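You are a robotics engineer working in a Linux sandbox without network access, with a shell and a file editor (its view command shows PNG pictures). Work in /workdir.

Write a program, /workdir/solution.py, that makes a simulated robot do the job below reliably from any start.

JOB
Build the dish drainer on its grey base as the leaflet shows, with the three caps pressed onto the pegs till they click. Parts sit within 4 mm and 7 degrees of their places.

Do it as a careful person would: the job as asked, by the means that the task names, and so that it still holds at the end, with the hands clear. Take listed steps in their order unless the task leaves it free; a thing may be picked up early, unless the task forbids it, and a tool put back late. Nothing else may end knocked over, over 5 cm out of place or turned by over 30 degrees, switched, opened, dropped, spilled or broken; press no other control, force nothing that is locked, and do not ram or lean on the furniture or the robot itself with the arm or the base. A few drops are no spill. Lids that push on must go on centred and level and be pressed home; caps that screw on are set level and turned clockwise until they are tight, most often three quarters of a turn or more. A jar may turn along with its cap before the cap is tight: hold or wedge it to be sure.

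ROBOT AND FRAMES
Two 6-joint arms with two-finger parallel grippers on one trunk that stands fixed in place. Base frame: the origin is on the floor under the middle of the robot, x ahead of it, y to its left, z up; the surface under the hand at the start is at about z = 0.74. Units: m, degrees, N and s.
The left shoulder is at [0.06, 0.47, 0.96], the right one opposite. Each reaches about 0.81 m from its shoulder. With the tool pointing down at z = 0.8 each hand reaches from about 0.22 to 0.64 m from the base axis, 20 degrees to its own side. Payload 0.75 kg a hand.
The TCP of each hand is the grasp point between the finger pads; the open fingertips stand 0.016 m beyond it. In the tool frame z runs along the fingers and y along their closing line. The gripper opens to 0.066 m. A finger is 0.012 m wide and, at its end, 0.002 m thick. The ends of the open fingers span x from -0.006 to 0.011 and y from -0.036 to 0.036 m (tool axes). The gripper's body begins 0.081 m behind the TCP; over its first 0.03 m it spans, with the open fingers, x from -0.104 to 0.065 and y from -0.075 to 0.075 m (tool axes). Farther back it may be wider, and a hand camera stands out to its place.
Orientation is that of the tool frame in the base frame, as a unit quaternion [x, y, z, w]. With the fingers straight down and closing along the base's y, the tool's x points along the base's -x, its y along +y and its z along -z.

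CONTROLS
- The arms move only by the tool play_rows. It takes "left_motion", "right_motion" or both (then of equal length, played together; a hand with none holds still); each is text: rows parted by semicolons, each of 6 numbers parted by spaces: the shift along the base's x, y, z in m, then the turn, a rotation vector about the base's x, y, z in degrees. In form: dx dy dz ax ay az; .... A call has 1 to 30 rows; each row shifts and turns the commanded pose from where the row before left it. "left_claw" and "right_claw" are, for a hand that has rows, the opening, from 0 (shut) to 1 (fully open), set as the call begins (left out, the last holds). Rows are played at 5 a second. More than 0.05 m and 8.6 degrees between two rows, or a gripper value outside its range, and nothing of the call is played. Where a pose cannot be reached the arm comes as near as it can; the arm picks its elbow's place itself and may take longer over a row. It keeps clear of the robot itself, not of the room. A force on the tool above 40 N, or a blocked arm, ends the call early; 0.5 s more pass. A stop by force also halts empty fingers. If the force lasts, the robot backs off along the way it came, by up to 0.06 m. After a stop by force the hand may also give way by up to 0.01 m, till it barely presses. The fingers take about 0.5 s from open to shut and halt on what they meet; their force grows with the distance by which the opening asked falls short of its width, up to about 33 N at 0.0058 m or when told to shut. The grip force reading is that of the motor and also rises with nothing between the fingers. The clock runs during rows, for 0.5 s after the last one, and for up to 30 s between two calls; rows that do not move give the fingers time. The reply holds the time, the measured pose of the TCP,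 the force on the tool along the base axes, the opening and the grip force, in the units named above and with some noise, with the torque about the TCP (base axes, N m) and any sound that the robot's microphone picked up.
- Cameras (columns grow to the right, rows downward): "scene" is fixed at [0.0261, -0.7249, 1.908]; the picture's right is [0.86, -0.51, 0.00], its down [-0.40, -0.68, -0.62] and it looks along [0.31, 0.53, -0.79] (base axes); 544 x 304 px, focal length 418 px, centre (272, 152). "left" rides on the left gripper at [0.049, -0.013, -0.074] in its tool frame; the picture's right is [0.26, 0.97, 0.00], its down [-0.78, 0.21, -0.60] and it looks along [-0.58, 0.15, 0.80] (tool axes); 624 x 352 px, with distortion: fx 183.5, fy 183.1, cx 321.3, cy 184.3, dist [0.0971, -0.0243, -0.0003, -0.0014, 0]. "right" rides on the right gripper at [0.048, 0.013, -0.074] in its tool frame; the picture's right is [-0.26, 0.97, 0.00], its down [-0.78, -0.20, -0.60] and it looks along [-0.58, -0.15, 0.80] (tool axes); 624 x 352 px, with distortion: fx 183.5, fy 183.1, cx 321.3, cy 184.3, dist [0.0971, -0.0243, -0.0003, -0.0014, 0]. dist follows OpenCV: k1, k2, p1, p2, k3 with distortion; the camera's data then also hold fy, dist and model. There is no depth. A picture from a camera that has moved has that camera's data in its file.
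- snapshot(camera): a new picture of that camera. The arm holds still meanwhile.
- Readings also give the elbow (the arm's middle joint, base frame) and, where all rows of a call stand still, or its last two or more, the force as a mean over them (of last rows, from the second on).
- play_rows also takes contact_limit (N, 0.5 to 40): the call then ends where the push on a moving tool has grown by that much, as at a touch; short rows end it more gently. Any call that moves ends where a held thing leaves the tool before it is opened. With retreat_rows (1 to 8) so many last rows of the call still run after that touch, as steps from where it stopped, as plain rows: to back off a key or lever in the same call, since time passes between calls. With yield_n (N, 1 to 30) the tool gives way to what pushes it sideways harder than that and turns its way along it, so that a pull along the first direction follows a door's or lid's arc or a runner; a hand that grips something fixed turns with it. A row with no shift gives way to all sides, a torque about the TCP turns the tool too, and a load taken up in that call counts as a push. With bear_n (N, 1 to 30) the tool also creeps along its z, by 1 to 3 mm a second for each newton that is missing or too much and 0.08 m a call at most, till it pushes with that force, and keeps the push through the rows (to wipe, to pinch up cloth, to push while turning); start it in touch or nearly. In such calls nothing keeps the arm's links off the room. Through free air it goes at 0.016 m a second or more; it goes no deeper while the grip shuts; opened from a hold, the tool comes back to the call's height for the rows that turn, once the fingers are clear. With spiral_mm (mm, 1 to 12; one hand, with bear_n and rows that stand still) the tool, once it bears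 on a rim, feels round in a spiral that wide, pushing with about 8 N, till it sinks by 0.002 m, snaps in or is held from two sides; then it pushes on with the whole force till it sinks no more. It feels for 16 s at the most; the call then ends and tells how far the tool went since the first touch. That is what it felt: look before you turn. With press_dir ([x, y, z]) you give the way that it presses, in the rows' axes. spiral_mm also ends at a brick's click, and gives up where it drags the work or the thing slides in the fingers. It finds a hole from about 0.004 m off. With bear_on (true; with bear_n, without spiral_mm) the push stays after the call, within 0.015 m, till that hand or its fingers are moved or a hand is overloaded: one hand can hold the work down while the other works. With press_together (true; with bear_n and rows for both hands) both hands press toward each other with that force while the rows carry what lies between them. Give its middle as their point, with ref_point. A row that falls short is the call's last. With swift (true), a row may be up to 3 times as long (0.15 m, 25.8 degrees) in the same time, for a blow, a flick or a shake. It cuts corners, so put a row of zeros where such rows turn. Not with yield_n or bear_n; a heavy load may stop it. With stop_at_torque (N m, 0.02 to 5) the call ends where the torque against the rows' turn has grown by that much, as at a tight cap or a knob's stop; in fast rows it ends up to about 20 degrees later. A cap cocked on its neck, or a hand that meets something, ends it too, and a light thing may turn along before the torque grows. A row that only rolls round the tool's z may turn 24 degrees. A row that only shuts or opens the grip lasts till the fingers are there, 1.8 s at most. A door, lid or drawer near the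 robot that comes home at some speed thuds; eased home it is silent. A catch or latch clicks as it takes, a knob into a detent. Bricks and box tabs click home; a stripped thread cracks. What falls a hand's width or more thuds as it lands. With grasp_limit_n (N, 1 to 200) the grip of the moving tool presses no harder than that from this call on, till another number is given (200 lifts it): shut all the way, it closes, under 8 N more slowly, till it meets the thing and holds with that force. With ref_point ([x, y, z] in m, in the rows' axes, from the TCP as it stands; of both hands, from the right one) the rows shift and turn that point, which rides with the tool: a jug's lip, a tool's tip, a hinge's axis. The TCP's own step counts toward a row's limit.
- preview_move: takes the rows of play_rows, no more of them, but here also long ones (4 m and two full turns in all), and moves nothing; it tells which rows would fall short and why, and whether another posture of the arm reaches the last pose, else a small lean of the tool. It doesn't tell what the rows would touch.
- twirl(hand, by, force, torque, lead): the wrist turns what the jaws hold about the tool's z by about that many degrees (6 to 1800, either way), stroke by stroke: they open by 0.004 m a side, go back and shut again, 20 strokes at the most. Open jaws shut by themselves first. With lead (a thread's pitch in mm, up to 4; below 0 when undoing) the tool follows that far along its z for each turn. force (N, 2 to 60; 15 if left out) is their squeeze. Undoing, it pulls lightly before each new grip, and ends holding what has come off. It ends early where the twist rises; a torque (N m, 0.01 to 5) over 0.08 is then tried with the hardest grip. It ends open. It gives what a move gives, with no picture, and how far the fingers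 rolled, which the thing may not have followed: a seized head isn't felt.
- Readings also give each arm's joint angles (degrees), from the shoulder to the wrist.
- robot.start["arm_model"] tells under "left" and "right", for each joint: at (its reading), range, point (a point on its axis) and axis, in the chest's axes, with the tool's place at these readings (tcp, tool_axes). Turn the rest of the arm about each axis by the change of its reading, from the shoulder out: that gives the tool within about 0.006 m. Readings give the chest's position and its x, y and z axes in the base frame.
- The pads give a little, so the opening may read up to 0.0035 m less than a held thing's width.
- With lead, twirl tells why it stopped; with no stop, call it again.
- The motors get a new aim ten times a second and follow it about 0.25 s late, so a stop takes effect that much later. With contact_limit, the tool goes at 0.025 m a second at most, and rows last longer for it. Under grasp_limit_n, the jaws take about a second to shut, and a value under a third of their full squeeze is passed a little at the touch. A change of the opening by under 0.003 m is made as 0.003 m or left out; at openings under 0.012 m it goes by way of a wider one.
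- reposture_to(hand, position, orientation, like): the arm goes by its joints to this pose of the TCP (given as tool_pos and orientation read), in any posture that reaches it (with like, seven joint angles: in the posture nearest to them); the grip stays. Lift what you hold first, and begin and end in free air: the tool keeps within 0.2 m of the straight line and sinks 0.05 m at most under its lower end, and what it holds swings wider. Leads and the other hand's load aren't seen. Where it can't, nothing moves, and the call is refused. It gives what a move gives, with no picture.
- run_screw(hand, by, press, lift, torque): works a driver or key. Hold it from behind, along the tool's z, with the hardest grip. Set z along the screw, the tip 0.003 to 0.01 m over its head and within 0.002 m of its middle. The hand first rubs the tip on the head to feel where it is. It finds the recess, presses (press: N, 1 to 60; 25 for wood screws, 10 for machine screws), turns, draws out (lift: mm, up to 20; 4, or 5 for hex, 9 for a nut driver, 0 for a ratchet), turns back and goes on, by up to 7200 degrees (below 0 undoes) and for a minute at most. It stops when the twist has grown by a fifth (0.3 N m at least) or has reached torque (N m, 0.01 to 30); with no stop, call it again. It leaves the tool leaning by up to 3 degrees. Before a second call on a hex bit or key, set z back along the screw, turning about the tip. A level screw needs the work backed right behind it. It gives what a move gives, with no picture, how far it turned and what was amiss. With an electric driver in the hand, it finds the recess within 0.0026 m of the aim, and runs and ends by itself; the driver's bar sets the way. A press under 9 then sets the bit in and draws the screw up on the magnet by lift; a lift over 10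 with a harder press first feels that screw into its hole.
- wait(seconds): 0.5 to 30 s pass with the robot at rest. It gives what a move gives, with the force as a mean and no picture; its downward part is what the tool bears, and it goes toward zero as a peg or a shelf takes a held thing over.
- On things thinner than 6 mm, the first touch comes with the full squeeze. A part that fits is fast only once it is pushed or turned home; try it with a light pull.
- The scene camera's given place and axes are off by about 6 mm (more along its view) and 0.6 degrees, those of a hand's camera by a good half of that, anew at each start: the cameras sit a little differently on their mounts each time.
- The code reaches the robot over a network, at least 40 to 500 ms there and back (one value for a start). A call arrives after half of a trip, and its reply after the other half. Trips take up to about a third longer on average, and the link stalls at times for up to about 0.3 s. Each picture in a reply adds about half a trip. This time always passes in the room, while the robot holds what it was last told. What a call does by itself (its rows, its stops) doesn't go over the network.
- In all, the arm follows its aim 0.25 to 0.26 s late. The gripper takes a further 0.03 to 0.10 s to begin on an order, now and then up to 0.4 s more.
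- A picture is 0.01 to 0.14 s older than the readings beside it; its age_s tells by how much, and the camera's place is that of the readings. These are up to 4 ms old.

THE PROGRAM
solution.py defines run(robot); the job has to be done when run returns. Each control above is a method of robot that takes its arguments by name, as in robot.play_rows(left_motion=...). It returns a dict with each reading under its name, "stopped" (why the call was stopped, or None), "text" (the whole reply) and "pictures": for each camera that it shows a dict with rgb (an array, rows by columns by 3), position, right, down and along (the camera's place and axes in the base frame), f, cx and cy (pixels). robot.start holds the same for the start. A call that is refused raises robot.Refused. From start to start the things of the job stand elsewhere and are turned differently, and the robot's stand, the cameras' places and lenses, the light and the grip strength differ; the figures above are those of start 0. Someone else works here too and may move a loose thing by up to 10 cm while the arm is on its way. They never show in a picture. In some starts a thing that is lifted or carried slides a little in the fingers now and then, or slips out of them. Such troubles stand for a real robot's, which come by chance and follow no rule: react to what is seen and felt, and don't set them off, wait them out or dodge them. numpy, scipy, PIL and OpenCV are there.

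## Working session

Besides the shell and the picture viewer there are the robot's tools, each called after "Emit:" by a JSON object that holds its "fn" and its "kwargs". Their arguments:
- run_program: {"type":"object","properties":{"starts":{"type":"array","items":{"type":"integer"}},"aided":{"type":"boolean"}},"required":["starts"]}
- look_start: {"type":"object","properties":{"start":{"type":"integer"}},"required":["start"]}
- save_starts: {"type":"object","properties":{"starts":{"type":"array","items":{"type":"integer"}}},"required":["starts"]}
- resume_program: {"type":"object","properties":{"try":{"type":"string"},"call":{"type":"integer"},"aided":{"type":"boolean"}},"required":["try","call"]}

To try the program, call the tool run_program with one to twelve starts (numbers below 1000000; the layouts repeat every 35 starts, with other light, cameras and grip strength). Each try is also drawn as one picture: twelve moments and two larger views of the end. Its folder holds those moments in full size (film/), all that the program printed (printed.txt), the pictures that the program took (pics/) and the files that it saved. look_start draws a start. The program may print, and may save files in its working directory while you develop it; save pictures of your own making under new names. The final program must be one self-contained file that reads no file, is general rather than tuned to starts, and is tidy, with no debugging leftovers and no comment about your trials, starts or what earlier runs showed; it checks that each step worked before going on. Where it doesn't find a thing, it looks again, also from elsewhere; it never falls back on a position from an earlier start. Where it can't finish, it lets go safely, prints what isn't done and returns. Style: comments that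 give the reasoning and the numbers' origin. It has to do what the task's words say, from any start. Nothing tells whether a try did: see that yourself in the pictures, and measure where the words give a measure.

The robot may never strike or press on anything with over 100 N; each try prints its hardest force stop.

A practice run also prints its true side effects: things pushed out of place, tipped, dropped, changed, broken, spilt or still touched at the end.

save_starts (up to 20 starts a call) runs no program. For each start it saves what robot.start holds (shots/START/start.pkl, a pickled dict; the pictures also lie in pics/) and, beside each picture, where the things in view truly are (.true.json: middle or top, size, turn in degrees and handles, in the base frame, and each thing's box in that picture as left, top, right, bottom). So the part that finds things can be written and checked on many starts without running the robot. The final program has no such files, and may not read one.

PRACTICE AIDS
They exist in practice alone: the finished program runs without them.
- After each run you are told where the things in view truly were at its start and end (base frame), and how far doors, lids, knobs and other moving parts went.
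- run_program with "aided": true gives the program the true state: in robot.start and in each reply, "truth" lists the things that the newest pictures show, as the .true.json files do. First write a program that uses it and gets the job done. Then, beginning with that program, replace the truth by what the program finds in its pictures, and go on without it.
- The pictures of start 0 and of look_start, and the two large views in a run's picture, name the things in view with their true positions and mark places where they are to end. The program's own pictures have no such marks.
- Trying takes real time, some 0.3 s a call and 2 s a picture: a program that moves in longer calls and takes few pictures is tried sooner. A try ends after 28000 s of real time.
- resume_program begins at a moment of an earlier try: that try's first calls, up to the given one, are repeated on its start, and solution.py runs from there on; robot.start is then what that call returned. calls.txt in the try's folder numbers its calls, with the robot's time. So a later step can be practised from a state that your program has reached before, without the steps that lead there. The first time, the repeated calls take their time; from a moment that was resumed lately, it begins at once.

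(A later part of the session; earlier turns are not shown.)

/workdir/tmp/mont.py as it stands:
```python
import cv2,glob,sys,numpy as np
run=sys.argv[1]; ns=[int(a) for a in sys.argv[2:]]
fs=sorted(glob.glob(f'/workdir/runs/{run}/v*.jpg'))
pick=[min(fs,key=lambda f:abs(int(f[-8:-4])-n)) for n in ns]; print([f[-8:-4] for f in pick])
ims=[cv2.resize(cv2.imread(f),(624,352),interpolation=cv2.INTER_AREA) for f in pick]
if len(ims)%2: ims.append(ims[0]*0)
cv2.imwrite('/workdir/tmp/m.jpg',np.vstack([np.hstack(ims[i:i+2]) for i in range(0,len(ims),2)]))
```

Emit:
{"fn": "run_program", "kwargs": {"starts": [116,117,118,119,120,121,123,124,125,128,132], "aided": true}}

```text
start 116: the program ran to its end; ended at 667 s after 413 calls; force stops 0; side effects: none; picture: runs/041_start116/film.png
truly, at the start (base frame, m): drainer base middle [0.411, 0.072, 0.75], turned 177.0 degrees; notched bearer middle [0.442, 0.409, 0.753], turned -89.0 degrees; notched bearer middle [0.511, 0.513, 0.753], turned 125.0 degrees; hoop rail middle [0.465, 0.247, 0.754], turned -2.0 degrees; hoop rail middle [0.425, 0.295, 0.754], turned 0.0 degrees; peg rail middle [0.438, 0.361, 0.761], turned 3.0 degrees; plate hoop middle [0.554, -0.159, 0.794], turned -92.0 degrees; plate hoop middle [0.553, -0.203, 0.794], turned -92.0 degrees; plate hoop middle [0.551, -0.247, 0.794], turned -92.0 degrees; plate hoop middle [0.55, -0.291, 0.794], turned -92.0 degrees; plate hoop middle [0.549, -0.335, 0.794], turned -92.0 degrees; glass peg middle [0.461, -0.178, 0.8], turned -92.0 degrees; glass peg middle [0.458, -0.244, 0.8], turned -92.0 degrees; glass peg middle [0.456, -0.31, 0.8], turned -92.0 degrees; cutlery cup middle [0.34, -0.294, 0.785], turned -138.0 degrees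; peg cap middle [0.262, -0.319, 0.749], turned 56.0 degrees
truly, at the end (base frame, m): drainer base middle [0.387, 0.024, 0.75], turned 177.0 degrees; notched bearer middle [0.507, 0.018, 0.759], turned -3.0 degrees; notched bearer middle [0.267, 0.031, 0.759], turned -3.0 degrees; hoop rail middle [0.387, 0.025, 0.771], turned -3.0 degrees; hoop rail middle [0.391, 0.1, 0.771], turned -3.0 degrees; peg rail middle [0.383, -0.048, 0.781], turned 177.0 degrees; plate hoop middle [0.554, -0.159, 0.794], turned -92.0 degrees; plate hoop middle [0.553, -0.203, 0.794], turned -92.0 degrees; plate hoop middle [0.551, -0.247, 0.794], turned -92.0 degrees; plate hoop middle [0.55, -0.291, 0.794], turned -92.0 degrees; plate hoop middle [0.549, -0.335, 0.794], turned -92.0 degrees; glass peg middle [0.461, -0.178, 0.8], turned -92.0 degrees; glass peg middle [0.458, -0.244, 0.8], turned -92.0 degrees; glass peg middle [0.456, -0.31, 0.8], turned -92.0 degrees; cutlery cup middle [0.34, -0.294, 0.785], turned -138.0 degrees; peg cap middle [0.262, -0.319, 0.749], turned 56.0 degrees
Trouble: the peg rail is not where it was
Trouble: the peg rail is not where it was
Trouble: the peg rail is not where it was
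Trouble: the peg rail is not where it was
Trouble: the peg rail is not where it was
Trouble: the peg rail is not where it was
Trouble: the peg rail is not where it was
Trouble: the peg rail is not where it was
Trouble: the peg rail is not where it was
Trouble: the peg rail is not where it was
Trouble: the peg rail is not where it was
Trouble: the peg rail is not where it was
Trouble: the peg rail is not where it was
Trouble: the peg rail is not where it was
Trouble: the peg rail is not where it was
Trouble: the peg rail is not where it was
Trouble: the peg rail is not where it was
Trouble: the peg rail is not where it was
Trouble: the peg rail is not where it was
Trouble: the peg rail is not where it was
Trouble: the peg rail is not where it was
Trouble: the peg rail is not where it was
Trouble: the peg rail is not where it was
Trouble: the peg rail is not where it was
Trouble: the peg rail is not where it was
Trouble: the peg rail is not where it was
Trouble: the peg rail is not where it was
Trouble: the peg rail is not where it was
Trouble: the peg rail is not where it was
Trouble: the peg rail is not where it was
Giving up: too many troubles. Not in place: peg rail, hoop, hoop, hoop, hoop, hoop, peg, peg, peg, cap, cap, cap, cup.
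413 JUDGE BAD br0.7 hl1.0 hl0.1 pl4.6 hp227.9 hp269.7 hp354.7 hp397.8 pg124.5 pg189.6 pg255.2 cp259.9 cp312.0 cp179.4 cp447.9 calls 413 t 666.9 cpu 138

start 117: the program ran to its end; ended at 967 s after 719 calls; force stops 0; side effects: none; picture: runs/041_start117/film.png
truly, at the start (base frame, m): drainer base middle [0.389, -0.059, 0.75], turned -87.0 degrees; notched bearer middle [0.45, 0.352, 0.753], turned -97.0 degrees; notched bearer middle [0.351, 0.444, 0.753], turned 83.0 degrees; hoop rail middle [0.413, 0.151, 0.754], turned -3.0 degrees; hoop rail middle [0.421, 0.206, 0.754], turned 1.0 degrees; peg rail middle [0.429, 0.266, 0.761], turned 0.0 degrees; plate hoop middle [0.54, -0.287, 0.794], turned -86.0 degrees; plate hoop middle [0.543, -0.331, 0.794], turned -86.0 degrees; plate hoop middle [0.546, -0.374, 0.794], turned -86.0 degrees; plate hoop middle [0.549, -0.418, 0.794], turned -86.0 degrees; plate hoop middle [0.552, -0.462, 0.794], turned -86.0 degrees; glass peg middle [0.449, -0.315, 0.8], turned -86.0 degrees; glass peg middle [0.453, -0.381, 0.8], turned -86.0 degrees; glass peg middle [0.458, -0.447, 0.8], turned -86.0 degrees; cutlery cup middle [0.313, -0.281, 0.785], turned 21.0 degrees; peg cap middle [0.553, -0.199, 0.749], turned 156.0 degrees
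truly, at the end (base frame, m): drainer base middle [0.389, -0.059, 0.75], turned -87.0 degrees; notched bearer middle [0.383, 0.061, 0.759], turned -87.0 degrees; notched bearer middle [0.396, -0.178, 0.759], turned 93.0 degrees; hoop rail middle [0.39, -0.058, 0.771], turned -87.0 degrees; hoop rail middle [0.314, -0.063, 0.771], turned -87.0 degrees; peg rail middle [0.466, -0.054, 0.778], turned -87.0 degrees; plate hoop middle [0.346, 0.035, 0.817], turned -86.0 degrees; plate hoop middle [0.349, -0.013, 0.817], turned -86.0 degrees; plate hoop middle [0.357, -0.157, 0.817], turned -86.0 degrees; plate hoop middle [0.354, -0.11, 0.817], turned -86.0 degrees; plate hoop middle [0.352, -0.061, 0.817], turned -86.0 degrees; glass peg middle [0.467, -0.078, 0.823], turned -116.0 degrees; glass peg middle [0.463, -0.018, 0.823], turned -132.0 degrees; glass peg middle [0.46, 0.042, 0.823], turned -117.0 degrees; cutlery cup middle [0.472, -0.162, 0.829], turned -51.0 degrees; peg cap middle [0.46, 0.042, 0.875], turned 115.0 degrees
The drainer is built.
719 JUDGE ok br0.3 br1.1 hl1.4 hl0.9 pl1.6 hp0.1 hp0.5 hp0.9 hp1.2 hp0.9 pg1.3 pg1.1 pg1.2 cp1.8 cp1.2 calls 719 t 966.8 cpu 133

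start 118: the program ran to its end; ended at 962 s after 831 calls; force stops 0; side effects: none; picture: runs/041_start118/film.png
truly, at the start (base frame, m): drainer base middle [0.403, -0.021, 0.75], turned -97.0 degrees; notched bearer middle [0.486, 0.396, 0.753], turned -86.0 degrees; notched bearer middle [0.339, 0.473, 0.753], turned -84.0 degrees; hoop rail middle [0.403, 0.195, 0.754], turned 3.0 degrees; hoop rail middle [0.375, 0.245, 0.754], turned 0.0 degrees; peg rail middle [0.406, 0.294, 0.761], turned -3.0 degrees; plate hoop middle [0.441, -0.263, 0.794], turned -97.0 degrees; plate hoop middle [0.436, -0.307, 0.794], turned -97.0 degrees; plate hoop middle [0.431, -0.351, 0.794], turned -97.0 degrees; plate hoop middle [0.426, -0.394, 0.794], turned -97.0 degrees; plate hoop middle [0.421, -0.438, 0.794], turned -97.0 degrees; glass peg middle [0.346, -0.274, 0.8], turned -97.0 degrees; glass peg middle [0.339, -0.34, 0.8], turned -97.0 degrees; glass peg middle [0.331, -0.405, 0.8], turned -97.0 degrees; cutlery cup middle [0.293, -0.523, 0.785], turned -14.0 degrees; peg cap middle [0.22, -0.391, 0.749], turned 83.0 degrees
truly, at the end (base frame, m): drainer base middle [0.38, -0.045, 0.75], turned -96.0 degrees; notched bearer middle [0.367, -0.164, 0.759], turned 84.0 degrees; notched bearer middle [0.394, 0.074, 0.759], turned 84.0 degrees; hoop rail middle [0.381, -0.045, 0.771], turned -96.0 degrees; hoop rail middle [0.305, -0.037, 0.771], turned -96.0 degrees; peg rail middle [0.456, -0.053, 0.778], turned -96.0 degrees; plate hoop middle [0.348, 0.007, 0.817], turned -96.0 degrees; plate hoop middle [0.342, -0.041, 0.817], turned -96.0 degrees; plate hoop middle [0.338, -0.087, 0.817], turned -96.0 degrees; plate hoop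 middle [0.332, -0.136, 0.817], turned -96.0 degrees; plate hoop middle [0.354, 0.055, 0.817], turned -96.0 degrees; glass peg middle [0.467, 0.042, 0.823], turned -8.0 degrees; glass peg middle [0.46, -0.017, 0.823], turned 8.0 degrees; glass peg middle [0.454, -0.077, 0.823], turned -8.0 degrees; cutlery cup middle [0.445, -0.16, 0.829], turned -25.0 degrees; peg cap middle [0.467, 0.042, 0.875], turned -6.0 degrees
The drainer is built.
831 JUDGE ok br0.6 br1.5 hl1.0 hl0.6 pl0.7 hp0.8 hp0.2 hp1.9 hp0.5 hp1.8 pg1.5 pg0.7 pg0.9 cp0.9 cp1.5 calls 831 t 962.0 cpu 182

start 119: the program ran to its end; ended at 1079 s after 888 calls; force stops 1, the hardest at 40 N; side effects: none; picture: runs/041_start119/film.png
truly, at the start (base frame, m): drainer base middle [0.422, 0.058, 0.75], turned 166.0 degrees; notched bearer middle [0.519, 0.47, 0.753], turned 86.0 degrees; notched bearer middle [0.445, 0.61, 0.753], turned 114.0 degrees; hoop rail middle [0.489, 0.276, 0.754], turned 2.0 degrees; hoop rail middle [0.505, 0.353, 0.754], turned 1.0 degrees; peg rail middle [0.481, 0.396, 0.761], turned -1.0 degrees; plate hoop middle [0.506, -0.149, 0.794], turned -83.0 degrees; plate hoop middle [0.511, -0.192, 0.794], turned -83.0 degrees; plate hoop middle [0.516, -0.236, 0.794], turned -83.0 degrees; plate hoop middle [0.521, -0.28, 0.794], turned -83.0 degrees; plate hoop middle [0.526, -0.324, 0.794], turned -83.0 degrees; glass peg middle [0.416, -0.181, 0.8], turned -83.0 degrees; glass peg middle [0.423, -0.247, 0.8], turned -83.0 degrees; glass peg middle [0.431, -0.312, 0.8], turned -83.0 degrees; cutlery cup middle [0.349, -0.208, 0.785], turned 86.0 degrees; peg cap middle [0.34, -0.27, 0.749], turned 111.0 degrees
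truly, at the end (base frame, m): drainer base middle [0.375, 0.031, 0.75], turned 165.0 degrees; notched bearer middle [0.259, 0.063, 0.759], turned -15.0 degrees; notched bearer middle [0.491, -0.001, 0.759], turned -15.0 degrees; hoop rail middle [0.375, 0.031, 0.771], turned -15.0 degrees; hoop rail middle [0.395, 0.105, 0.771], turned -15.0 degrees; peg rail middle [0.355, -0.042, 0.778], turned 165.0 degrees; plate hoop middle [0.478, 0.043, 0.817], turned -15.0 degrees; plate hoop middle [0.432, 0.056, 0.817], turned -15.0 degrees; plate hoop middle [0.383, 0.069, 0.817], turned -15.0 degrees; plate hoop middle [0.341, 0.081, 0.817], turned -15.0 degrees; plate hoop middle [0.294, 0.093, 0.817], turned -15.0 degrees; glass peg middle [0.332, -0.036, 0.823], turned -17.0 degrees; glass peg middle [0.39, -0.052, 0.823], turned -107.0 degrees; glass peg middle [0.447, -0.068, 0.823], turned -144.0 degrees; cutlery cup middle [0.251, -0.013, 0.829], turned -79.0 degrees; peg cap middle [0.447, -0.068, 0.875], turned -125.0 degrees
Trouble: the bearer is not home
Trouble: stopped in row 1 (right hand): the force on the tool passed its limit at 40 N (the readings are from after the stop); the commanded pose is now the measured one
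The drainer is built.
888 JUDGE ok br0.9 br0.9 hl0.0 hl0.7 pl0.7 hp0.5 hp1.1 hp2.2 hp2.7 hp1.9 pg0.2 pg0.3 pg1.3 cp1.5 cp0.2 calls 888 t 1079.0 cpu 136

start 120: the program ran to its end; ended at 1775 s after 1251 calls; force stops 0; side effects: none; picture: runs/041_start120/film.png
truly, at the start (base frame, m): drainer base middle [0.504, 0.138, 0.75], turned -86.0 degrees; notched bearer middle [0.482, 0.494, 0.753], turned -91.0 degrees; notched bearer middle [0.444, 0.636, 0.753], turned 30.0 degrees; hoop rail middle [0.509, 0.346, 0.754], turned 3.0 degrees; hoop rail middle [0.532, 0.398, 0.754], turned -2.0 degrees; peg rail middle [0.513, 0.442, 0.761], turned 1.0 degrees; plate hoop middle [0.588, -0.08, 0.794], turned -88.0 degrees; plate hoop middle [0.59, -0.124, 0.794], turned -88.0 degrees; plate hoop middle [0.592, -0.168, 0.794], turned -88.0 degrees; plate hoop middle [0.594, -0.212, 0.794], turned -88.0 degrees; plate hoop middle [0.596, -0.256, 0.794], turned -88.0 degrees; glass peg middle [0.496, -0.106, 0.8], turned -88.0 degrees; glass peg middle [0.499, -0.172, 0.8], turned -88.0 degrees; glass peg middle [0.502, -0.238, 0.8], turned -88.0 degrees; cutlery cup middle [0.551, -0.351, 0.785], turned 133.0 degrees; peg cap middle [0.411, -0.262, 0.749], turned -17.0 degrees
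truly, at the end (base frame, m): drainer base middle [0.443, 0.144, 0.75], turned -85.0 degrees; notched bearer middle [0.433, 0.263, 0.759], turned -85.0 degrees; notched bearer middle [0.454, 0.024, 0.759], turned 95.0 degrees; hoop rail middle [0.368, 0.136, 0.771], turned -85.0 degrees; hoop rail middle [0.443, 0.144, 0.771], turned 95.0 degrees; peg rail middle [0.52, 0.151, 0.778], turned -85.0 degrees; plate hoop middle [0.415, 0.042, 0.817], turned -85.0 degrees; plate hoop middle [0.409, 0.094, 0.817], turned -85.0 degrees; plate hoop middle [0.405, 0.14, 0.817], turned -85.0 degrees; plate hoop middle [0.397, 0.235, 0.817], turned -85.0 degrees; plate hoop middle [0.401, 0.188, 0.817], turned -85.0 degrees; glass peg middle [0.522, 0.127, 0.823], turned -100.0 degrees; glass peg middle [0.516, 0.187, 0.823], turned -24.0 degrees; glass peg middle [0.511, 0.247, 0.823], turned -71.0 degrees; cutlery cup middle [0.53, 0.043, 0.829], turned -117.0 degrees; peg cap middle [0.511, 0.247, 0.875], turned 31.0 degrees
Trouble: the hoop rail does not go in
The drainer is built.
1251 JUDGE ok br0.7 br0.7 hl1.5 hl0.0 pl1.4 hp3.4 hp1.2 hp0.7 hp1.3 hp0.5 pg1.2 pg0.7 pg1.0 cp1.9 cp1.0 calls 1251 t 1774.0 cpu 228

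start 121: the program ran to its end; ended at 1102 s after 853 calls; force stops 1, the hardest at 40 N; side effects: none; picture: runs/041_start121/film.png
truly, at the start (base frame, m): drainer base middle [0.436, -0.02, 0.75], turned -92.0 degrees; notched bearer middle [0.42, 0.355, 0.753], turned -90.0 degrees; notched bearer middle [0.441, 0.416, 0.753], turned 97.0 degrees; hoop rail middle [0.42, 0.221, 0.754], turned -4.0 degrees; hoop rail middle [0.417, 0.514, 0.754], turned 19.0 degrees; peg rail middle [0.405, 0.293, 0.761], turned 5.0 degrees; plate hoop middle [0.531, -0.238, 0.794], turned -84.0 degrees; plate hoop middle [0.536, -0.282, 0.794], turned -84.0 degrees; plate hoop middle [0.541, -0.325, 0.794], turned -84.0 degrees; plate hoop middle [0.546, -0.369, 0.794], turned -84.0 degrees; plate hoop middle [0.551, -0.413, 0.794], turned -84.0 degrees; glass peg middle [0.441, -0.27, 0.8], turned -84.0 degrees; glass peg middle [0.448, -0.336, 0.8], turned -84.0 degrees; glass peg middle [0.456, -0.401, 0.8], turned -84.0 degrees; cutlery cup middle [0.326, -0.245, 0.785], turned 169.0 degrees; peg cap middle [0.517, -0.534, 0.749], turned 110.0 degrees
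truly, at the end (base frame, m): drainer base middle [0.393, -0.022, 0.75], turned -93.0 degrees; notched bearer middle [0.388, -0.141, 0.759], turned 87.0 degrees; notched bearer middle [0.399, 0.098, 0.759], turned 87.0 degrees; hoop rail middle [0.318, -0.018, 0.771], turned -93.0 degrees; hoop rail middle [0.394, -0.021, 0.771], turned 87.0 degrees; peg rail middle [0.469, -0.025, 0.778], turned -93.0 degrees; plate hoop middle [0.358, 0.029, 0.817], turned -93.0 degrees; plate hoop middle [0.356, -0.019, 0.817], turned -93.0 degrees; plate hoop middle [0.351, -0.115, 0.817], turned -93.0 degrees; plate hoop middle [0.354, -0.067, 0.817], turned -93.0 degrees; plate hoop middle [0.36, 0.076, 0.817], turned -93.0 degrees; glass peg middle [0.474, 0.071, 0.823], turned 27.0 degrees; glass peg middle [0.471, 0.012, 0.823], turned 27.0 degrees; glass peg middle [0.468, -0.049, 0.823], turned -122.0 degrees; cutlery cup middle [0.464, -0.132, 0.829], turned 91.0 degrees; peg cap middle [0.474, 0.071, 0.875], turned -89.0 degrees
Trouble: stopped in row 1 (right hand): the force on the tool passed its limit at 40 N (the readings are from after the stop); the commanded pose is now the measured one
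The drainer is built.
853 JUDGE ok br1.5 br0.3 hl0.9 hl1.4 pl1.1 hp1.2 hp1.4 hp1.3 hp1.7 hp0.2 pg1.1 pg2.0 pg1.0 cp2.0 cp1.1 calls 853 t 1101.6 cpu 164

start 123: the program ran to its end; ended at 988 s after 872 calls; force stops 0; side effects: none; picture: runs/041_start123/film.png
truly, at the start (base frame, m): drainer base middle [0.55, 0.014, 0.75], turned -6.0 degrees; notched bearer middle [0.459, 0.408, 0.753], turned -84.0 degrees; notched bearer middle [0.55, 0.516, 0.753], turned 100.0 degrees; hoop rail middle [0.505, 0.247, 0.754], turned 2.0 degrees; hoop rail middle [0.525, 0.295, 0.754], turned 0.0 degrees; peg rail middle [0.521, 0.359, 0.761], turned 0.0 degrees; plate hoop middle [0.614, -0.207, 0.794], turned -76.0 degrees; plate hoop middle [0.625, -0.249, 0.794], turned -76.0 degrees; plate hoop middle [0.635, -0.292, 0.794], turned -76.0 degrees; plate hoop middle [0.646, -0.335, 0.794], turned -76.0 degrees; plate hoop middle [0.656, -0.378, 0.794], turned -76.0 degrees; glass peg middle [0.529, -0.25, 0.8], turned -76.0 degrees; glass peg middle [0.545, -0.314, 0.8], turned -76.0 degrees; glass peg middle [0.56, -0.378, 0.8], turned -76.0 degrees; cutlery cup middle [0.487, -0.502, 0.785], turned -61.0 degrees; peg cap middle [0.444, -0.197, 0.749], turned 74.0 degrees
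truly, at the end (base frame, m): drainer base middle [0.464, -0.016, 0.75], turned -7.0 degrees; notched bearer middle [0.345, -0.002, 0.759], turned 173.0 degrees; notched bearer middle [0.584, -0.03, 0.759], turned -7.0 degrees; hoop rail middle [0.465, -0.016, 0.771], turned -7.0 degrees; hoop rail middle [0.474, 0.06, 0.771], turned -7.0 degrees; peg rail middle [0.456, -0.091, 0.778], turned 173.0 degrees; plate hoop middle [0.566, 0.01, 0.817], turned -7.0 degrees; plate hoop middle [0.374, 0.034, 0.817], turned -7.0 degrees; plate hoop middle [0.421, 0.028, 0.817], turned -7.0 degrees; plate hoop middle [0.517, 0.017, 0.817], turned -7.0 degrees; plate hoop middle [0.469, 0.022, 0.817], turned -7.0 degrees; glass peg middle [0.551, -0.103, 0.823], turned 9.0 degrees; glass peg middle [0.491, -0.096, 0.823], turned 8.0 degrees; glass peg middle [0.432, -0.089, 0.823], turned 69.0 degrees; cutlery cup middle [0.349, -0.078, 0.829], turned -127.0 degrees; peg cap middle [0.491, -0.096, 0.875], turned 8.0 degrees
Trouble: the bearer is not home
The drainer is built.
872 JUDGE ok br0.6 br1.1 hl1.0 hl0.9 pl1.4 hp2.1 hp0.9 hp0.4 hp1.3 hp0.5 pg1.0 pg0.6 pg1.2 cp1.6 cp0.6 calls 872 t 988.3 cpu 174

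start 124: the program ran to its end; ended at 995 s after 857 calls; force stops 0; side effects: none; picture: runs/041_start124/film.png
truly, at the start (base frame, m): drainer base middle [0.57, -0.02, 0.75], turned -93.0 degrees; notched bearer middle [0.526, 0.386, 0.753], turned -92.0 degrees; notched bearer middle [0.507, 0.504, 0.753], turned -35.0 degrees; hoop rail middle [0.531, 0.199, 0.754], turned -2.0 degrees; hoop rail middle [0.621, 0.26, 0.754], turned 0.0 degrees; peg rail middle [0.553, 0.308, 0.761], turned 1.0 degrees; plate hoop middle [0.615, -0.25, 0.794], turned -98.0 degrees; plate hoop middle [0.609, -0.293, 0.794], turned -98.0 degrees; plate hoop middle [0.603, -0.337, 0.794], turned -98.0 degrees; plate hoop middle [0.597, -0.381, 0.794], turned -98.0 degrees; plate hoop middle [0.591, -0.424, 0.794], turned -98.0 degrees; glass peg middle [0.52, -0.259, 0.8], turned -98.0 degrees; glass peg middle [0.511, -0.324, 0.8], turned -98.0 degrees; glass peg middle [0.502, -0.39, 0.8], turned -98.0 degrees; cutlery cup middle [0.408, -0.276, 0.785], turned -21.0 degrees; peg cap middle [0.388, -0.144, 0.749], turned 60.0 degrees
truly, at the end (base frame, m): drainer base middle [0.445, -0.025, 0.75], turned -94.0 degrees; notched bearer middle [0.453, 0.095, 0.759], turned -94.0 degrees; notched bearer middle [0.437, -0.145, 0.759], turned -94.0 degrees; hoop rail middle [0.445, -0.025, 0.771], turned -94.0 degrees; hoop rail middle [0.369, -0.02, 0.771], turned -94.0 degrees; peg rail middle [0.521, -0.03, 0.778], turned -94.0 degrees; plate hoop middle [0.4, -0.121, 0.817], turned -94.0 degrees; plate hoop middle [0.404, -0.068, 0.817], turned -94.0 degrees; plate hoop middle [0.407, -0.021, 0.817], turned -94.0 degrees; plate hoop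 middle [0.411, 0.025, 0.817], turned -94.0 degrees; plate hoop middle [0.413, 0.073, 0.817], turned -94.0 degrees; glass peg middle [0.527, 0.065, 0.823], turned -123.0 degrees; glass peg middle [0.523, 0.006, 0.823], turned -153.0 degrees; glass peg middle [0.519, -0.054, 0.823], turned -138.0 degrees; cutlery cup middle [0.514, -0.138, 0.829], turned -85.0 degrees; peg cap middle [0.527, 0.065, 0.875], turned -96.0 degrees
The drainer is built.
857 JUDGE ok br0.5 br0.5 hl0.0 hl0.4 pl0.6 hp2.9 hp2.2 hp1.4 hp0.8 hp0.9 pg0.7 pg0.5 pg0.3 cp0.9 cp0.7 calls 857 t 994.6 cpu 213

start 125: the program ran to its end; ended at 1175 s after 790 calls; force stops 0; side effects: none; picture: runs/041_start125/film.png
truly, at the start (base frame, m): drainer base middle [0.433, 0.054, 0.75], turned -87.0 degrees; notched bearer middle [0.442, 0.625, 0.753], turned -94.0 degrees; notched bearer middle [0.437, 0.532, 0.753], turned -80.0 degrees; hoop rail middle [0.428, 0.266, 0.754], turned -6.0 degrees; hoop rail middle [0.403, 0.333, 0.754], turned -3.0 degrees; peg rail middle [0.376, 0.411, 0.761], turned 9.0 degrees; plate hoop middle [0.54, -0.189, 0.794], turned -101.0 degrees; plate hoop middle [0.532, -0.232, 0.794], turned -101.0 degrees; plate hoop middle [0.524, -0.275, 0.794], turned -101.0 degrees; plate hoop middle [0.516, -0.319, 0.794], turned -101.0 degrees; plate hoop middle [0.508, -0.362, 0.794], turned -101.0 degrees; glass peg middle [0.445, -0.193, 0.8], turned -101.0 degrees; glass peg middle [0.433, -0.258, 0.8], turned -101.0 degrees; glass peg middle [0.421, -0.323, 0.8], turned -101.0 degrees; cutlery cup middle [0.283, -0.272, 0.785], turned 63.0 degrees; peg cap middle [0.269, -0.088, 0.749], turned -151.0 degrees
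truly, at the end (base frame, m): drainer base middle [0.37, 0.025, 0.75], turned -89.0 degrees; notched bearer middle [0.374, -0.095, 0.759], turned 91.0 degrees; notched bearer middle [0.368, 0.145, 0.759], turned -89.0 degrees; hoop rail middle [0.371, 0.025, 0.771], turned -89.0 degrees; hoop rail middle [0.295, 0.023, 0.771], turned -89.0 degrees; peg rail middle [0.447, 0.027, 0.778], turned -89.0 degrees; plate hoop middle [0.332, 0.072, 0.817], turned -89.0 degrees; plate hoop middle [0.333, 0.023, 0.817], turned -89.0 degrees; plate hoop middle [0.334, -0.024, 0.817], turned -89.0 degrees; plate hoop middle [0.335, -0.072, 0.817], turned -89.0 degrees; plate hoop middle [0.33, 0.122, 0.817], turned -89.0 degrees; glass peg middle [0.445, 0.123, 0.823], turned 16.0 degrees; glass peg middle [0.446, 0.063, 0.823], turned 1.0 degrees; glass peg middle [0.447, 0.003, 0.823], turned 1.0 degrees; cutlery cup middle [0.449, -0.081, 0.829], turned 155.0 degrees; peg cap middle [0.447, 0.003, 0.875], turned 121.0 degrees
The drainer is built.
790 JUDGE ok br1.9 br0.1 hl1.0 hl1.2 pl1.3 hp0.9 hp1.7 hp1.2 hp1.4 hp1.7 pg1.0 pg0.9 pg0.9 cp1.4 cp0.9 calls 790 t 1174.1 cpu 173

start 128: the program ran to its end; ended at 1335 s after 1080 calls; force stops 0; side effects: none; picture: runs/041_start128/film.png
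truly, at the start (base frame, m): drainer base middle [0.623, 0.098, 0.75], turned -90.0 degrees; notched bearer middle [0.57, 0.505, 0.753], turned -90.0 degrees; notched bearer middle [0.599, 0.553, 0.753], turned 92.0 degrees; hoop rail middle [0.621, 0.33, 0.754], turned 1.0 degrees; hoop rail middle [0.439, 0.142, 0.754], turned -92.0 degrees; peg rail middle [0.576, 0.435, 0.761], turned 10.0 degrees; plate hoop middle [0.642, -0.114, 0.794], turned -90.0 degrees; plate hoop middle [0.642, -0.158, 0.794], turned -90.0 degrees; plate hoop middle [0.642, -0.202, 0.794], turned -90.0 degrees; plate hoop middle [0.642, -0.246, 0.794], turned -90.0 degrees; plate hoop middle [0.642, -0.29, 0.794], turned -90.0 degrees; glass peg middle [0.549, -0.136, 0.8], turned -90.0 degrees; glass peg middle [0.549, -0.202, 0.8], turned -90.0 degrees; glass peg middle [0.549, -0.268, 0.8], turned -90.0 degrees; cutlery cup middle [0.427, -0.205, 0.785], turned 96.0 degrees; peg cap middle [0.47, -0.094, 0.749], turned -17.0 degrees
truly, at the end (base frame, m): drainer base middle [0.487, 0.129, 0.75], turned -90.0 degrees; notched bearer middle [0.486, 0.249, 0.759], turned -90.0 degrees; notched bearer middle [0.488, 0.009, 0.759], turned 90.0 degrees; hoop rail middle [0.487, 0.129, 0.771], turned -89.0 degrees; hoop rail middle [0.411, 0.129, 0.771], turned -89.0 degrees; peg rail middle [0.564, 0.13, 0.778], turned -89.0 degrees; plate hoop middle [0.451, 0.031, 0.817], turned -90.0 degrees; plate hoop middle [0.45, 0.082, 0.817], turned -90.0 degrees; plate hoop middle [0.45, 0.129, 0.817], turned -90.0 degrees; plate hoop middle [0.449, 0.175, 0.817], turned -90.0 degrees; plate hoop middle [0.449, 0.225, 0.817], turned -89.0 degrees; glass peg middle [0.563, 0.225, 0.823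], turned -45.0 degrees; glass peg middle [0.564, 0.105, 0.823], turned 15.0 degrees; glass peg middle [0.563, 0.166, 0.823], turned -61.0 degrees; cutlery cup middle [0.565, 0.022, 0.829], turned 95.0 degrees; peg cap middle [0.563, 0.166, 0.875], turned 29.0 degrees
Trouble: the bearer is not home
The drainer is built.
1080 JUDGE ok br1.0 br1.0 hl0.0 hl0.0 pl1.5 hp2.8 hp1.4 hp1.0 hp2.0 hp0.0 pg0.0 pg1.0 pg1.0 cp2.3 cp1.0 calls 1080 t 1334.4 cpu 209

start 132: the program ran to its end; ended at 1451 s after 863 calls; force stops 0; side effects: none; picture: runs/041_start132/film.png
truly, at the start (base frame, m): drainer base middle [0.444, 0.142, 0.75], turned -88.0 degrees; notched bearer middle [0.37, 0.647, 0.753], turned 75.0 degrees; notched bearer middle [0.429, 0.583, 0.753], turned -91.0 degrees; hoop rail middle [0.425, 0.34, 0.754], turned 0.0 degrees; hoop rail middle [0.425, 0.416, 0.754], turned 0.0 degrees; peg rail middle [0.495, 0.499, 0.761], turned -175.0 degrees; plate hoop middle [0.477, -0.093, 0.794], turned -94.0 degrees; plate hoop middle [0.474, -0.136, 0.794], turned -94.0 degrees; plate hoop middle [0.471, -0.18, 0.794], turned -94.0 degrees; plate hoop middle [0.469, -0.224, 0.794], turned -94.0 degrees; plate hoop middle [0.466, -0.268, 0.794], turned -94.0 degrees; glass peg middle [0.383, -0.109, 0.8], turned -94.0 degrees; glass peg middle [0.379, -0.175, 0.8], turned -94.0 degrees; glass peg middle [0.375, -0.241, 0.8], turned -94.0 degrees; cutlery cup middle [0.351, -0.372, 0.785], turned 88.0 degrees; peg cap middle [0.266, 0.042, 0.749], turned -87.0 degrees
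truly, at the end (base frame, m): drainer base middle [0.372, 0.12, 0.75], turned -87.0 degrees; notched bearer middle [0.378, 0.001, 0.759], turned -87.0 degrees; notched bearer middle [0.366, 0.241, 0.759], turned -87.0 degrees; hoop rail middle [0.297, 0.117, 0.771], turned -87.0 degrees; hoop rail middle [0.372, 0.121, 0.771], turned -87.0 degrees; peg rail middle [0.448, 0.125, 0.778], turned -87.0 degrees; plate hoop middle [0.332, 0.167, 0.817], turned 93.0 degrees; plate hoop middle [0.33, 0.213, 0.817], turned -87.0 degrees; plate hoop middle [0.337, 0.071, 0.817], turned -87.0 degrees; plate hoop middle [0.34, 0.023, 0.817], turned -87.0 degrees; plate hoop middle [0.335, 0.121, 0.817], turned -87.0 degrees; glass peg middle [0.443, 0.221, 0.823], turned -116.0 degrees; glass peg middle [0.446, 0.161, 0.823], turned 48.0 degrees; glass peg middle [0.449, 0.101, 0.823], turned -163.0 degrees; cutlery cup middle [0.454, 0.017, 0.829], turned 46.0 degrees; peg cap middle [0.449, 0.101, 0.875], turned -174.0 degrees
Trouble: the cap is not where it was
The drainer is built.
863 JUDGE ok br0.9 br1.2 hl1.3 hl1.0 pl1.1 hp1.2 hp1.3 hp1.0 hp1.3 hp3.1 pg1.2 pg1.1 pg1.0 cp1.1 cp1.0 calls 863 t 1449.8 cpu 178
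```

```bash
cd /workdir; n=$(grep -n "PLACE.*peg rail" runs/041_start116/log.txt | head -1 | cut -d: -f1); sed -n "$n,\$p" runs/041_start116/log.txt | grep -v "^[0-9]* *think" | cut -c1-215 | sed -n 1,46p
```

```text
208 PLACE left peg rail [0.39 -0.057 0.757] reach 0.582 lean 15 q456 14 68 116
212    see [0. -0.2 -0.1] peg rail [0.1 0. -0.1 0. -0.2 -0.] 43/0.31 c0.36 T(8 -5 -1 y-0.1 t-1) tray T(8 -5 0 y-0.6 t0) ODD holder 10/0.00 c8360/0.00 ODD peg rail 43/0.31 c16072/0.36
212 TROUBLE the peg rail is not where it was
212 CK trouble t None
213 PLACE left peg rail [0.39 -0.057 0.757] reach 0.582 lean 15 q456 14 68 115
215    see [-0. -0.1 -0.] peg rail [0.1 0. -0.1 0. -0.2 -0.1] 43/0.30 c0.36 T(8 -5 -1 y-0.0 t-0) tray T(8 -5 0 y-0.6 t0) ODD holder 10/0.00 c8316/0.00 ODD peg rail 43/0.30 c16080/0.36
215 TROUBLE the peg rail is not where it was
215 CK trouble t None
216 PLACE left peg rail [0.39 -0.057 0.757] reach 0.582 lean 15 q456 14 68 115
218    see [0.1 0. 0.] peg rail [0.2 0. -0.1 0. -0.3 -0.1] 43/0.35 c0.34 T(8 -5 -0 y0.1 t-0) tray T(8 -5 0 y-0.6 t0) ODD holder 10/0.00 c8120/0.00 ODD hoop rail 16/0.52 c8832/0.34 ODD peg rail 43/0.35 c16072/0.34
218 TROUBLE the peg rail is not where it was
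218 CK trouble t None
219 SEARCH close ('holder', array([0.529, -0.253,  0.74]))
229    see [0.1 0.1 0.2] tray T(8 -5 0 y-0.6 t0)
229    see [-0. 0.1 -0.1] tray T(8 -5 0 y-0.6 t0)
229    see [0.1 0. 0.1] tray T(8 -5 0 y-0.6 t0)
229    see [0. -0. -0.] tray T(8 -5 0 y-0.6 t0)
229 CK search t None
229 confirm holder [0.529 -0.253  0.74]: 193 0.90 colour 0.87
229    holes 0.00 up 1.00
229 PLACE left peg rail [0.39 -0.057 0.757] reach 0.583 lean 15 q456 14 69 116
231    CARRIER tray 22 of 42 -> 23 [-0.6 -0.2 -0. -0. 0. 0.2]
231    see [-0.1 -0. 0.] peg rail [-0. -0. 0. -0. 0. -0.] 43/0.15 c0.23 T(3 -4 3 y-0.4 t-1) tray T(8 -5 0 y-0.6 t0) ODD hoop rail 16/0.52 c8656/0.34 ODD peg rail 43/0.15 c16028/0.23 ODD holder 10/0.00 c9200/0.00
231    WIDE [39.19 0.27] [-2.9 0.2 -2.9 0.2 -3.7 -0.3]
231 TROUBLE the peg rail is not where it was
231 CK trouble t None
232 PLACE left peg rail [0.39 -0.057 0.757] reach 0.576 lean 18 q456 18 66 112
234    see [0.1 -0.1 -0.] peg rail [0. 0. -0.1 0. -0.1 -0.] 39/0.22 c0.21 T(7 -6 0 y-0.4 t-1) tray T(8 -5 0 y-0.6 t0) ODD bearer 6/0.12 c224/0.43 ODD hoop rail 16/0.52 c8724/0.31 ODD peg rail 39/0.22 c15752/0.21 ODD
234 TROUBLE the peg rail is not where it was
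234 CK trouble t None
235 PLACE left peg rail [0.39 -0.057 0.757] reach 0.576 lean 18 q456 18 66 112
237    see [-0.1 -0. -0.] peg rail [0. 0. 0. 0. -0. -0.] 40/0.21 c0.25 T(8 -5 1 y-0.7 t-1) tray T(8 -5 0 y-0.6 t0) ODD hoop rail 16/0.59 c8580/0.32 ODD peg rail 40/0.21 c15764/0.25 ODD holder 10/0.00 c9796/0.00
237 TROUBLE the peg rail is not where it was
237 CK trouble t None
238 SEARCH close ('holder', array([0.529, -0.253,  0.74])) ('hoop rail', array([0.395, 0.019, 0.757]))
249    see [0.2 0.1 0.] tray T(8 -5 0 y-0.6 t0)
249    see [0. 0. 0.] tray T(8 -5 0 y-0.6 t0)
249    see [0.1 0. 0.1] tray T(8 -5 0 y-0.6 t0)
249    see [0. 0. -0.] tray T(8 -5 0 y-0.6 t0)
249 CK search t None
249 confirm holder [0.529 -0.253  0.74]: 180 0.88 colour 0.91
249    holes 0.00 up 1.00
249 clues [(0.08, [0.421, 0.009, 0.773]), (0.07, [0.426, 0.004, 0.766]), (0.04, [0.284, -0.018, 0.903])]
249 confirm hoop rail [0.394 0.019 0.76]: 13 0.93 colour 1.00
249    holes 0.00 up 1.00
249 holes [[[0.0, 0.0]]]
```

```bash
cd /workdir/tmp; ls ../runs/041_start116/ | grep "^v02[01]"; python3 mont.py 041_start116 208 212 231 237 2>&1 | tail -3
```

```text
v0201.jpg
v0208.jpg
v0212.jpg
v0215.jpg
v0218.jpg
['0208', '0212', '0231', '0237']
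```

View /workdir/tmp/m.jpg

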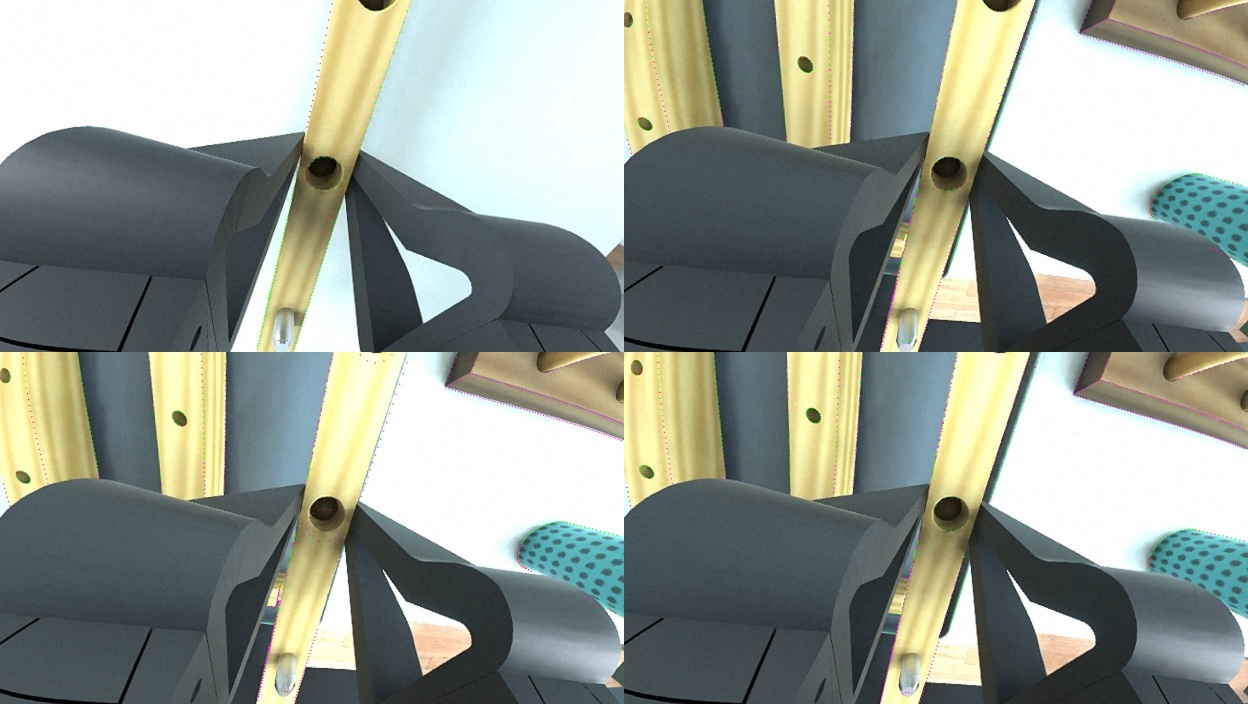

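```bash
cd /workdir; cat src/c_picture.py
```

```text
# ----------------------------------------------------------------------------
# Pictures
# ----------------------------------------------------------------------------
def soft(x, zero, one):
    """Rises from 0 at 'zero' to 1 at 'one'."""
    return np.clip((x - zero) / (one - zero), 0, 1)


class Picture:
    """A picture with its lens, and for each material a map of how much a pixel looks like it."""
    _rays = {}

    def __init__(self, data):
        self.rgb = np.asarray(data["rgb"], np.float32)
        self.height, self.width = self.rgb.shape[:2]
        self.focal = np.array([data["f"], data.get("fy", data["f"])])
        self.centre = np.array([data["cx"], data["cy"]])
        self.dist = np.array(data.get("dist", np.zeros(5)), float)
        axes = np.c_[data["right"], data["down"], data["along"]]
        self.given = pose(Rotation.from_matrix(axes).as_matrix(), data["position"])
        self.free = np.ones((self.height, self.width), bool)

    def project(self, X):
        """Pixels of points in the camera's frame, and which of them lie in the picture."""
        z = np.maximum(X[:, 2], 1e-4)
        x, y = X[:, 0] / z, X[:, 1] / z
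        r2 = np.minimum(x * x + y * y, 4.0)     # the lens polynomial folds back beyond the corners
        k1, k2, p1, p2, k3 = self.dist
        k = 1 + r2 * (k1 + r2 * (k2 + r2 * k3))
        uv = np.c_[x * k + 2 * p1 * x * y + p2 * (r2 + 2 * x * x), y * k + p1 * (r2 + 2 * y * y) + 2 * p2 * x * y]
        uv = uv * self.focal + self.centre
        inside = (X[:, 2] > 0.01) & (r2 < 3.3) & (uv > 2).all(1) & (uv < (self.width - 3, self.height - 3)).all(1)
        return uv, inside

    def look_up(self, X):
        """The same for a grid of points, ready for cv2.remap, and without what the fingers hide."""
        uv, inside = self.project(X.reshape(-1, 3))
        uv = uv.reshape(*X.shape[:2], 2).astype(np.float32)
        return uv, inside.reshape(X.shape[:2]) & (cv2.remap(self.free.view(np.uint8), uv, None, cv2.INTER_NEAREST) > 0)

    def rays(self, uv):
        """Directions in the camera's frame, with z = 1."""
        xy = target = (np.asarray(uv, float) - self.centre) / self.focal
        for _ in range(6):
            xy = xy + 0.9 * (target - (self.project(np.c_[xy, np.ones(len(xy))])[0] - self.centre) / self.focal)
        return np.c_[xy, np.ones(len(xy))]

    def coarse_rays(self):
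        """The rays of every second pixel."""
        key = (self.width, self.height, *self.focal, *self.centre)
        if key not in self._rays:
            v, u = np.mgrid[0:self.height:2, 0:self.width:2]
            self._rays[key] = self.rays(np.c_[u.ravel(), v.ravel()] + 0.5).astype(np.float32)
        return self._rays[key]

    def full_size(self, coarse):
        coarse = coarse.reshape((self.height + 1) // 2, (self.width + 1) // 2)
        return cv2.resize(coarse.astype(np.uint8), (self.width, self.height), interpolation=cv2.INTER_NEAREST)

    def hide(self, hulls, camera, margin):
        """Marks what the hulls cover; 'camera' is the camera's pose in their frame."""
        rays = self.coarse_rays()
        hidden = np.zeros(len(rays), bool)
        for planes in (hull.planes for hull in hulls):
            height = (planes[:, :3] @ camera[:3, 3] + planes[:, 3]).astype(np.float32)
            rate = (planes[:, :3] @ camera[:3, :3]).astype(np.float32) @ rays.T
            t = -height[:, None] / np.where(np.abs(rate) < 1e-9, 1e-9, rate)
            hidden |= np.where(rate < 0, t, 0).max(0) < np.where(rate < 0, np.inf, t).min(0)
        disc = cv2.getStructuringElement(cv2.MORPH_ELLIPSE, (2 * margin + 1,) * 2)
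        self.free &= cv2.dilate(self.full_size(hidden), disc) == 0

    def classify(self, on_table, usual):
        """Colours are taken as logarithms against the bare table's, which removes light, shade and cast.
        Where too little of the table shows, the camera's usual white has to do."""
        self.smooth = cv2.GaussianBlur(self.rgb, (0, 0), 0.6)
        log = np.log(self.smooth + 6)
        warm, green, light = log[..., 0] - log[..., 2], log[..., 1] - (log[..., 0] + log[..., 2]) / 2, log.mean(2)
        grey = self.free & (np.abs(warm - 0.1) < 0.25) & (np.abs(green - 0.02) < 0.06) & (self.smooth.max(2) < 250)
        bare = grey & on_table
        if bare.sum() < 2000 and usual:
            self.white = np.median(usual, 0)
        else:
            bare = next(mask for mask in (bare, grey, self.free) if mask.sum() >= 300)
            bare = bare & (light >= np.percentile(light[bare], 30))
            self.white = np.array([np.median(c[bare]) for c in (warm, green, light)])
            usual.append(self.white)
        warm, green, light = warm - self.white[0], green - self.white[1], light - self.white[2]
        brown = soft(warm, 0.15, 0.38)
        yellow = soft(green - 0.06 * warm, -0.01, 0.03)
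        teal = soft(green - 0.5 * warm, 0.22, 0.42) * soft(-warm, 0.12, 0.3)
        gloss = soft(green - 0.5 * warm, 0.04, 0.14) * soft(green, 0.01, 0.05)     # the cup pales toward its outline
        shade = max(np.median(usual, 0)[2] - self.white[2] - 0.1, 0)      # all the table that shows may lie in the hand's shadow
        self.like = {PINE: brown * yellow, TEAL: teal, GLOSS: gloss, WALNUT: brown * (1 - yellow),
                     GREY: soft(shade - light - 2.0 * np.minimum(warm, 0.2), 0.25, 0.6) * (1 - brown) * (1 - teal)}
        self.bare = soft(-np.abs(warm), -0.22, -0.12) * soft(-np.abs(green), -0.09, -0.05) * soft(light, -1.0, -0.7)
        self.light = light
```

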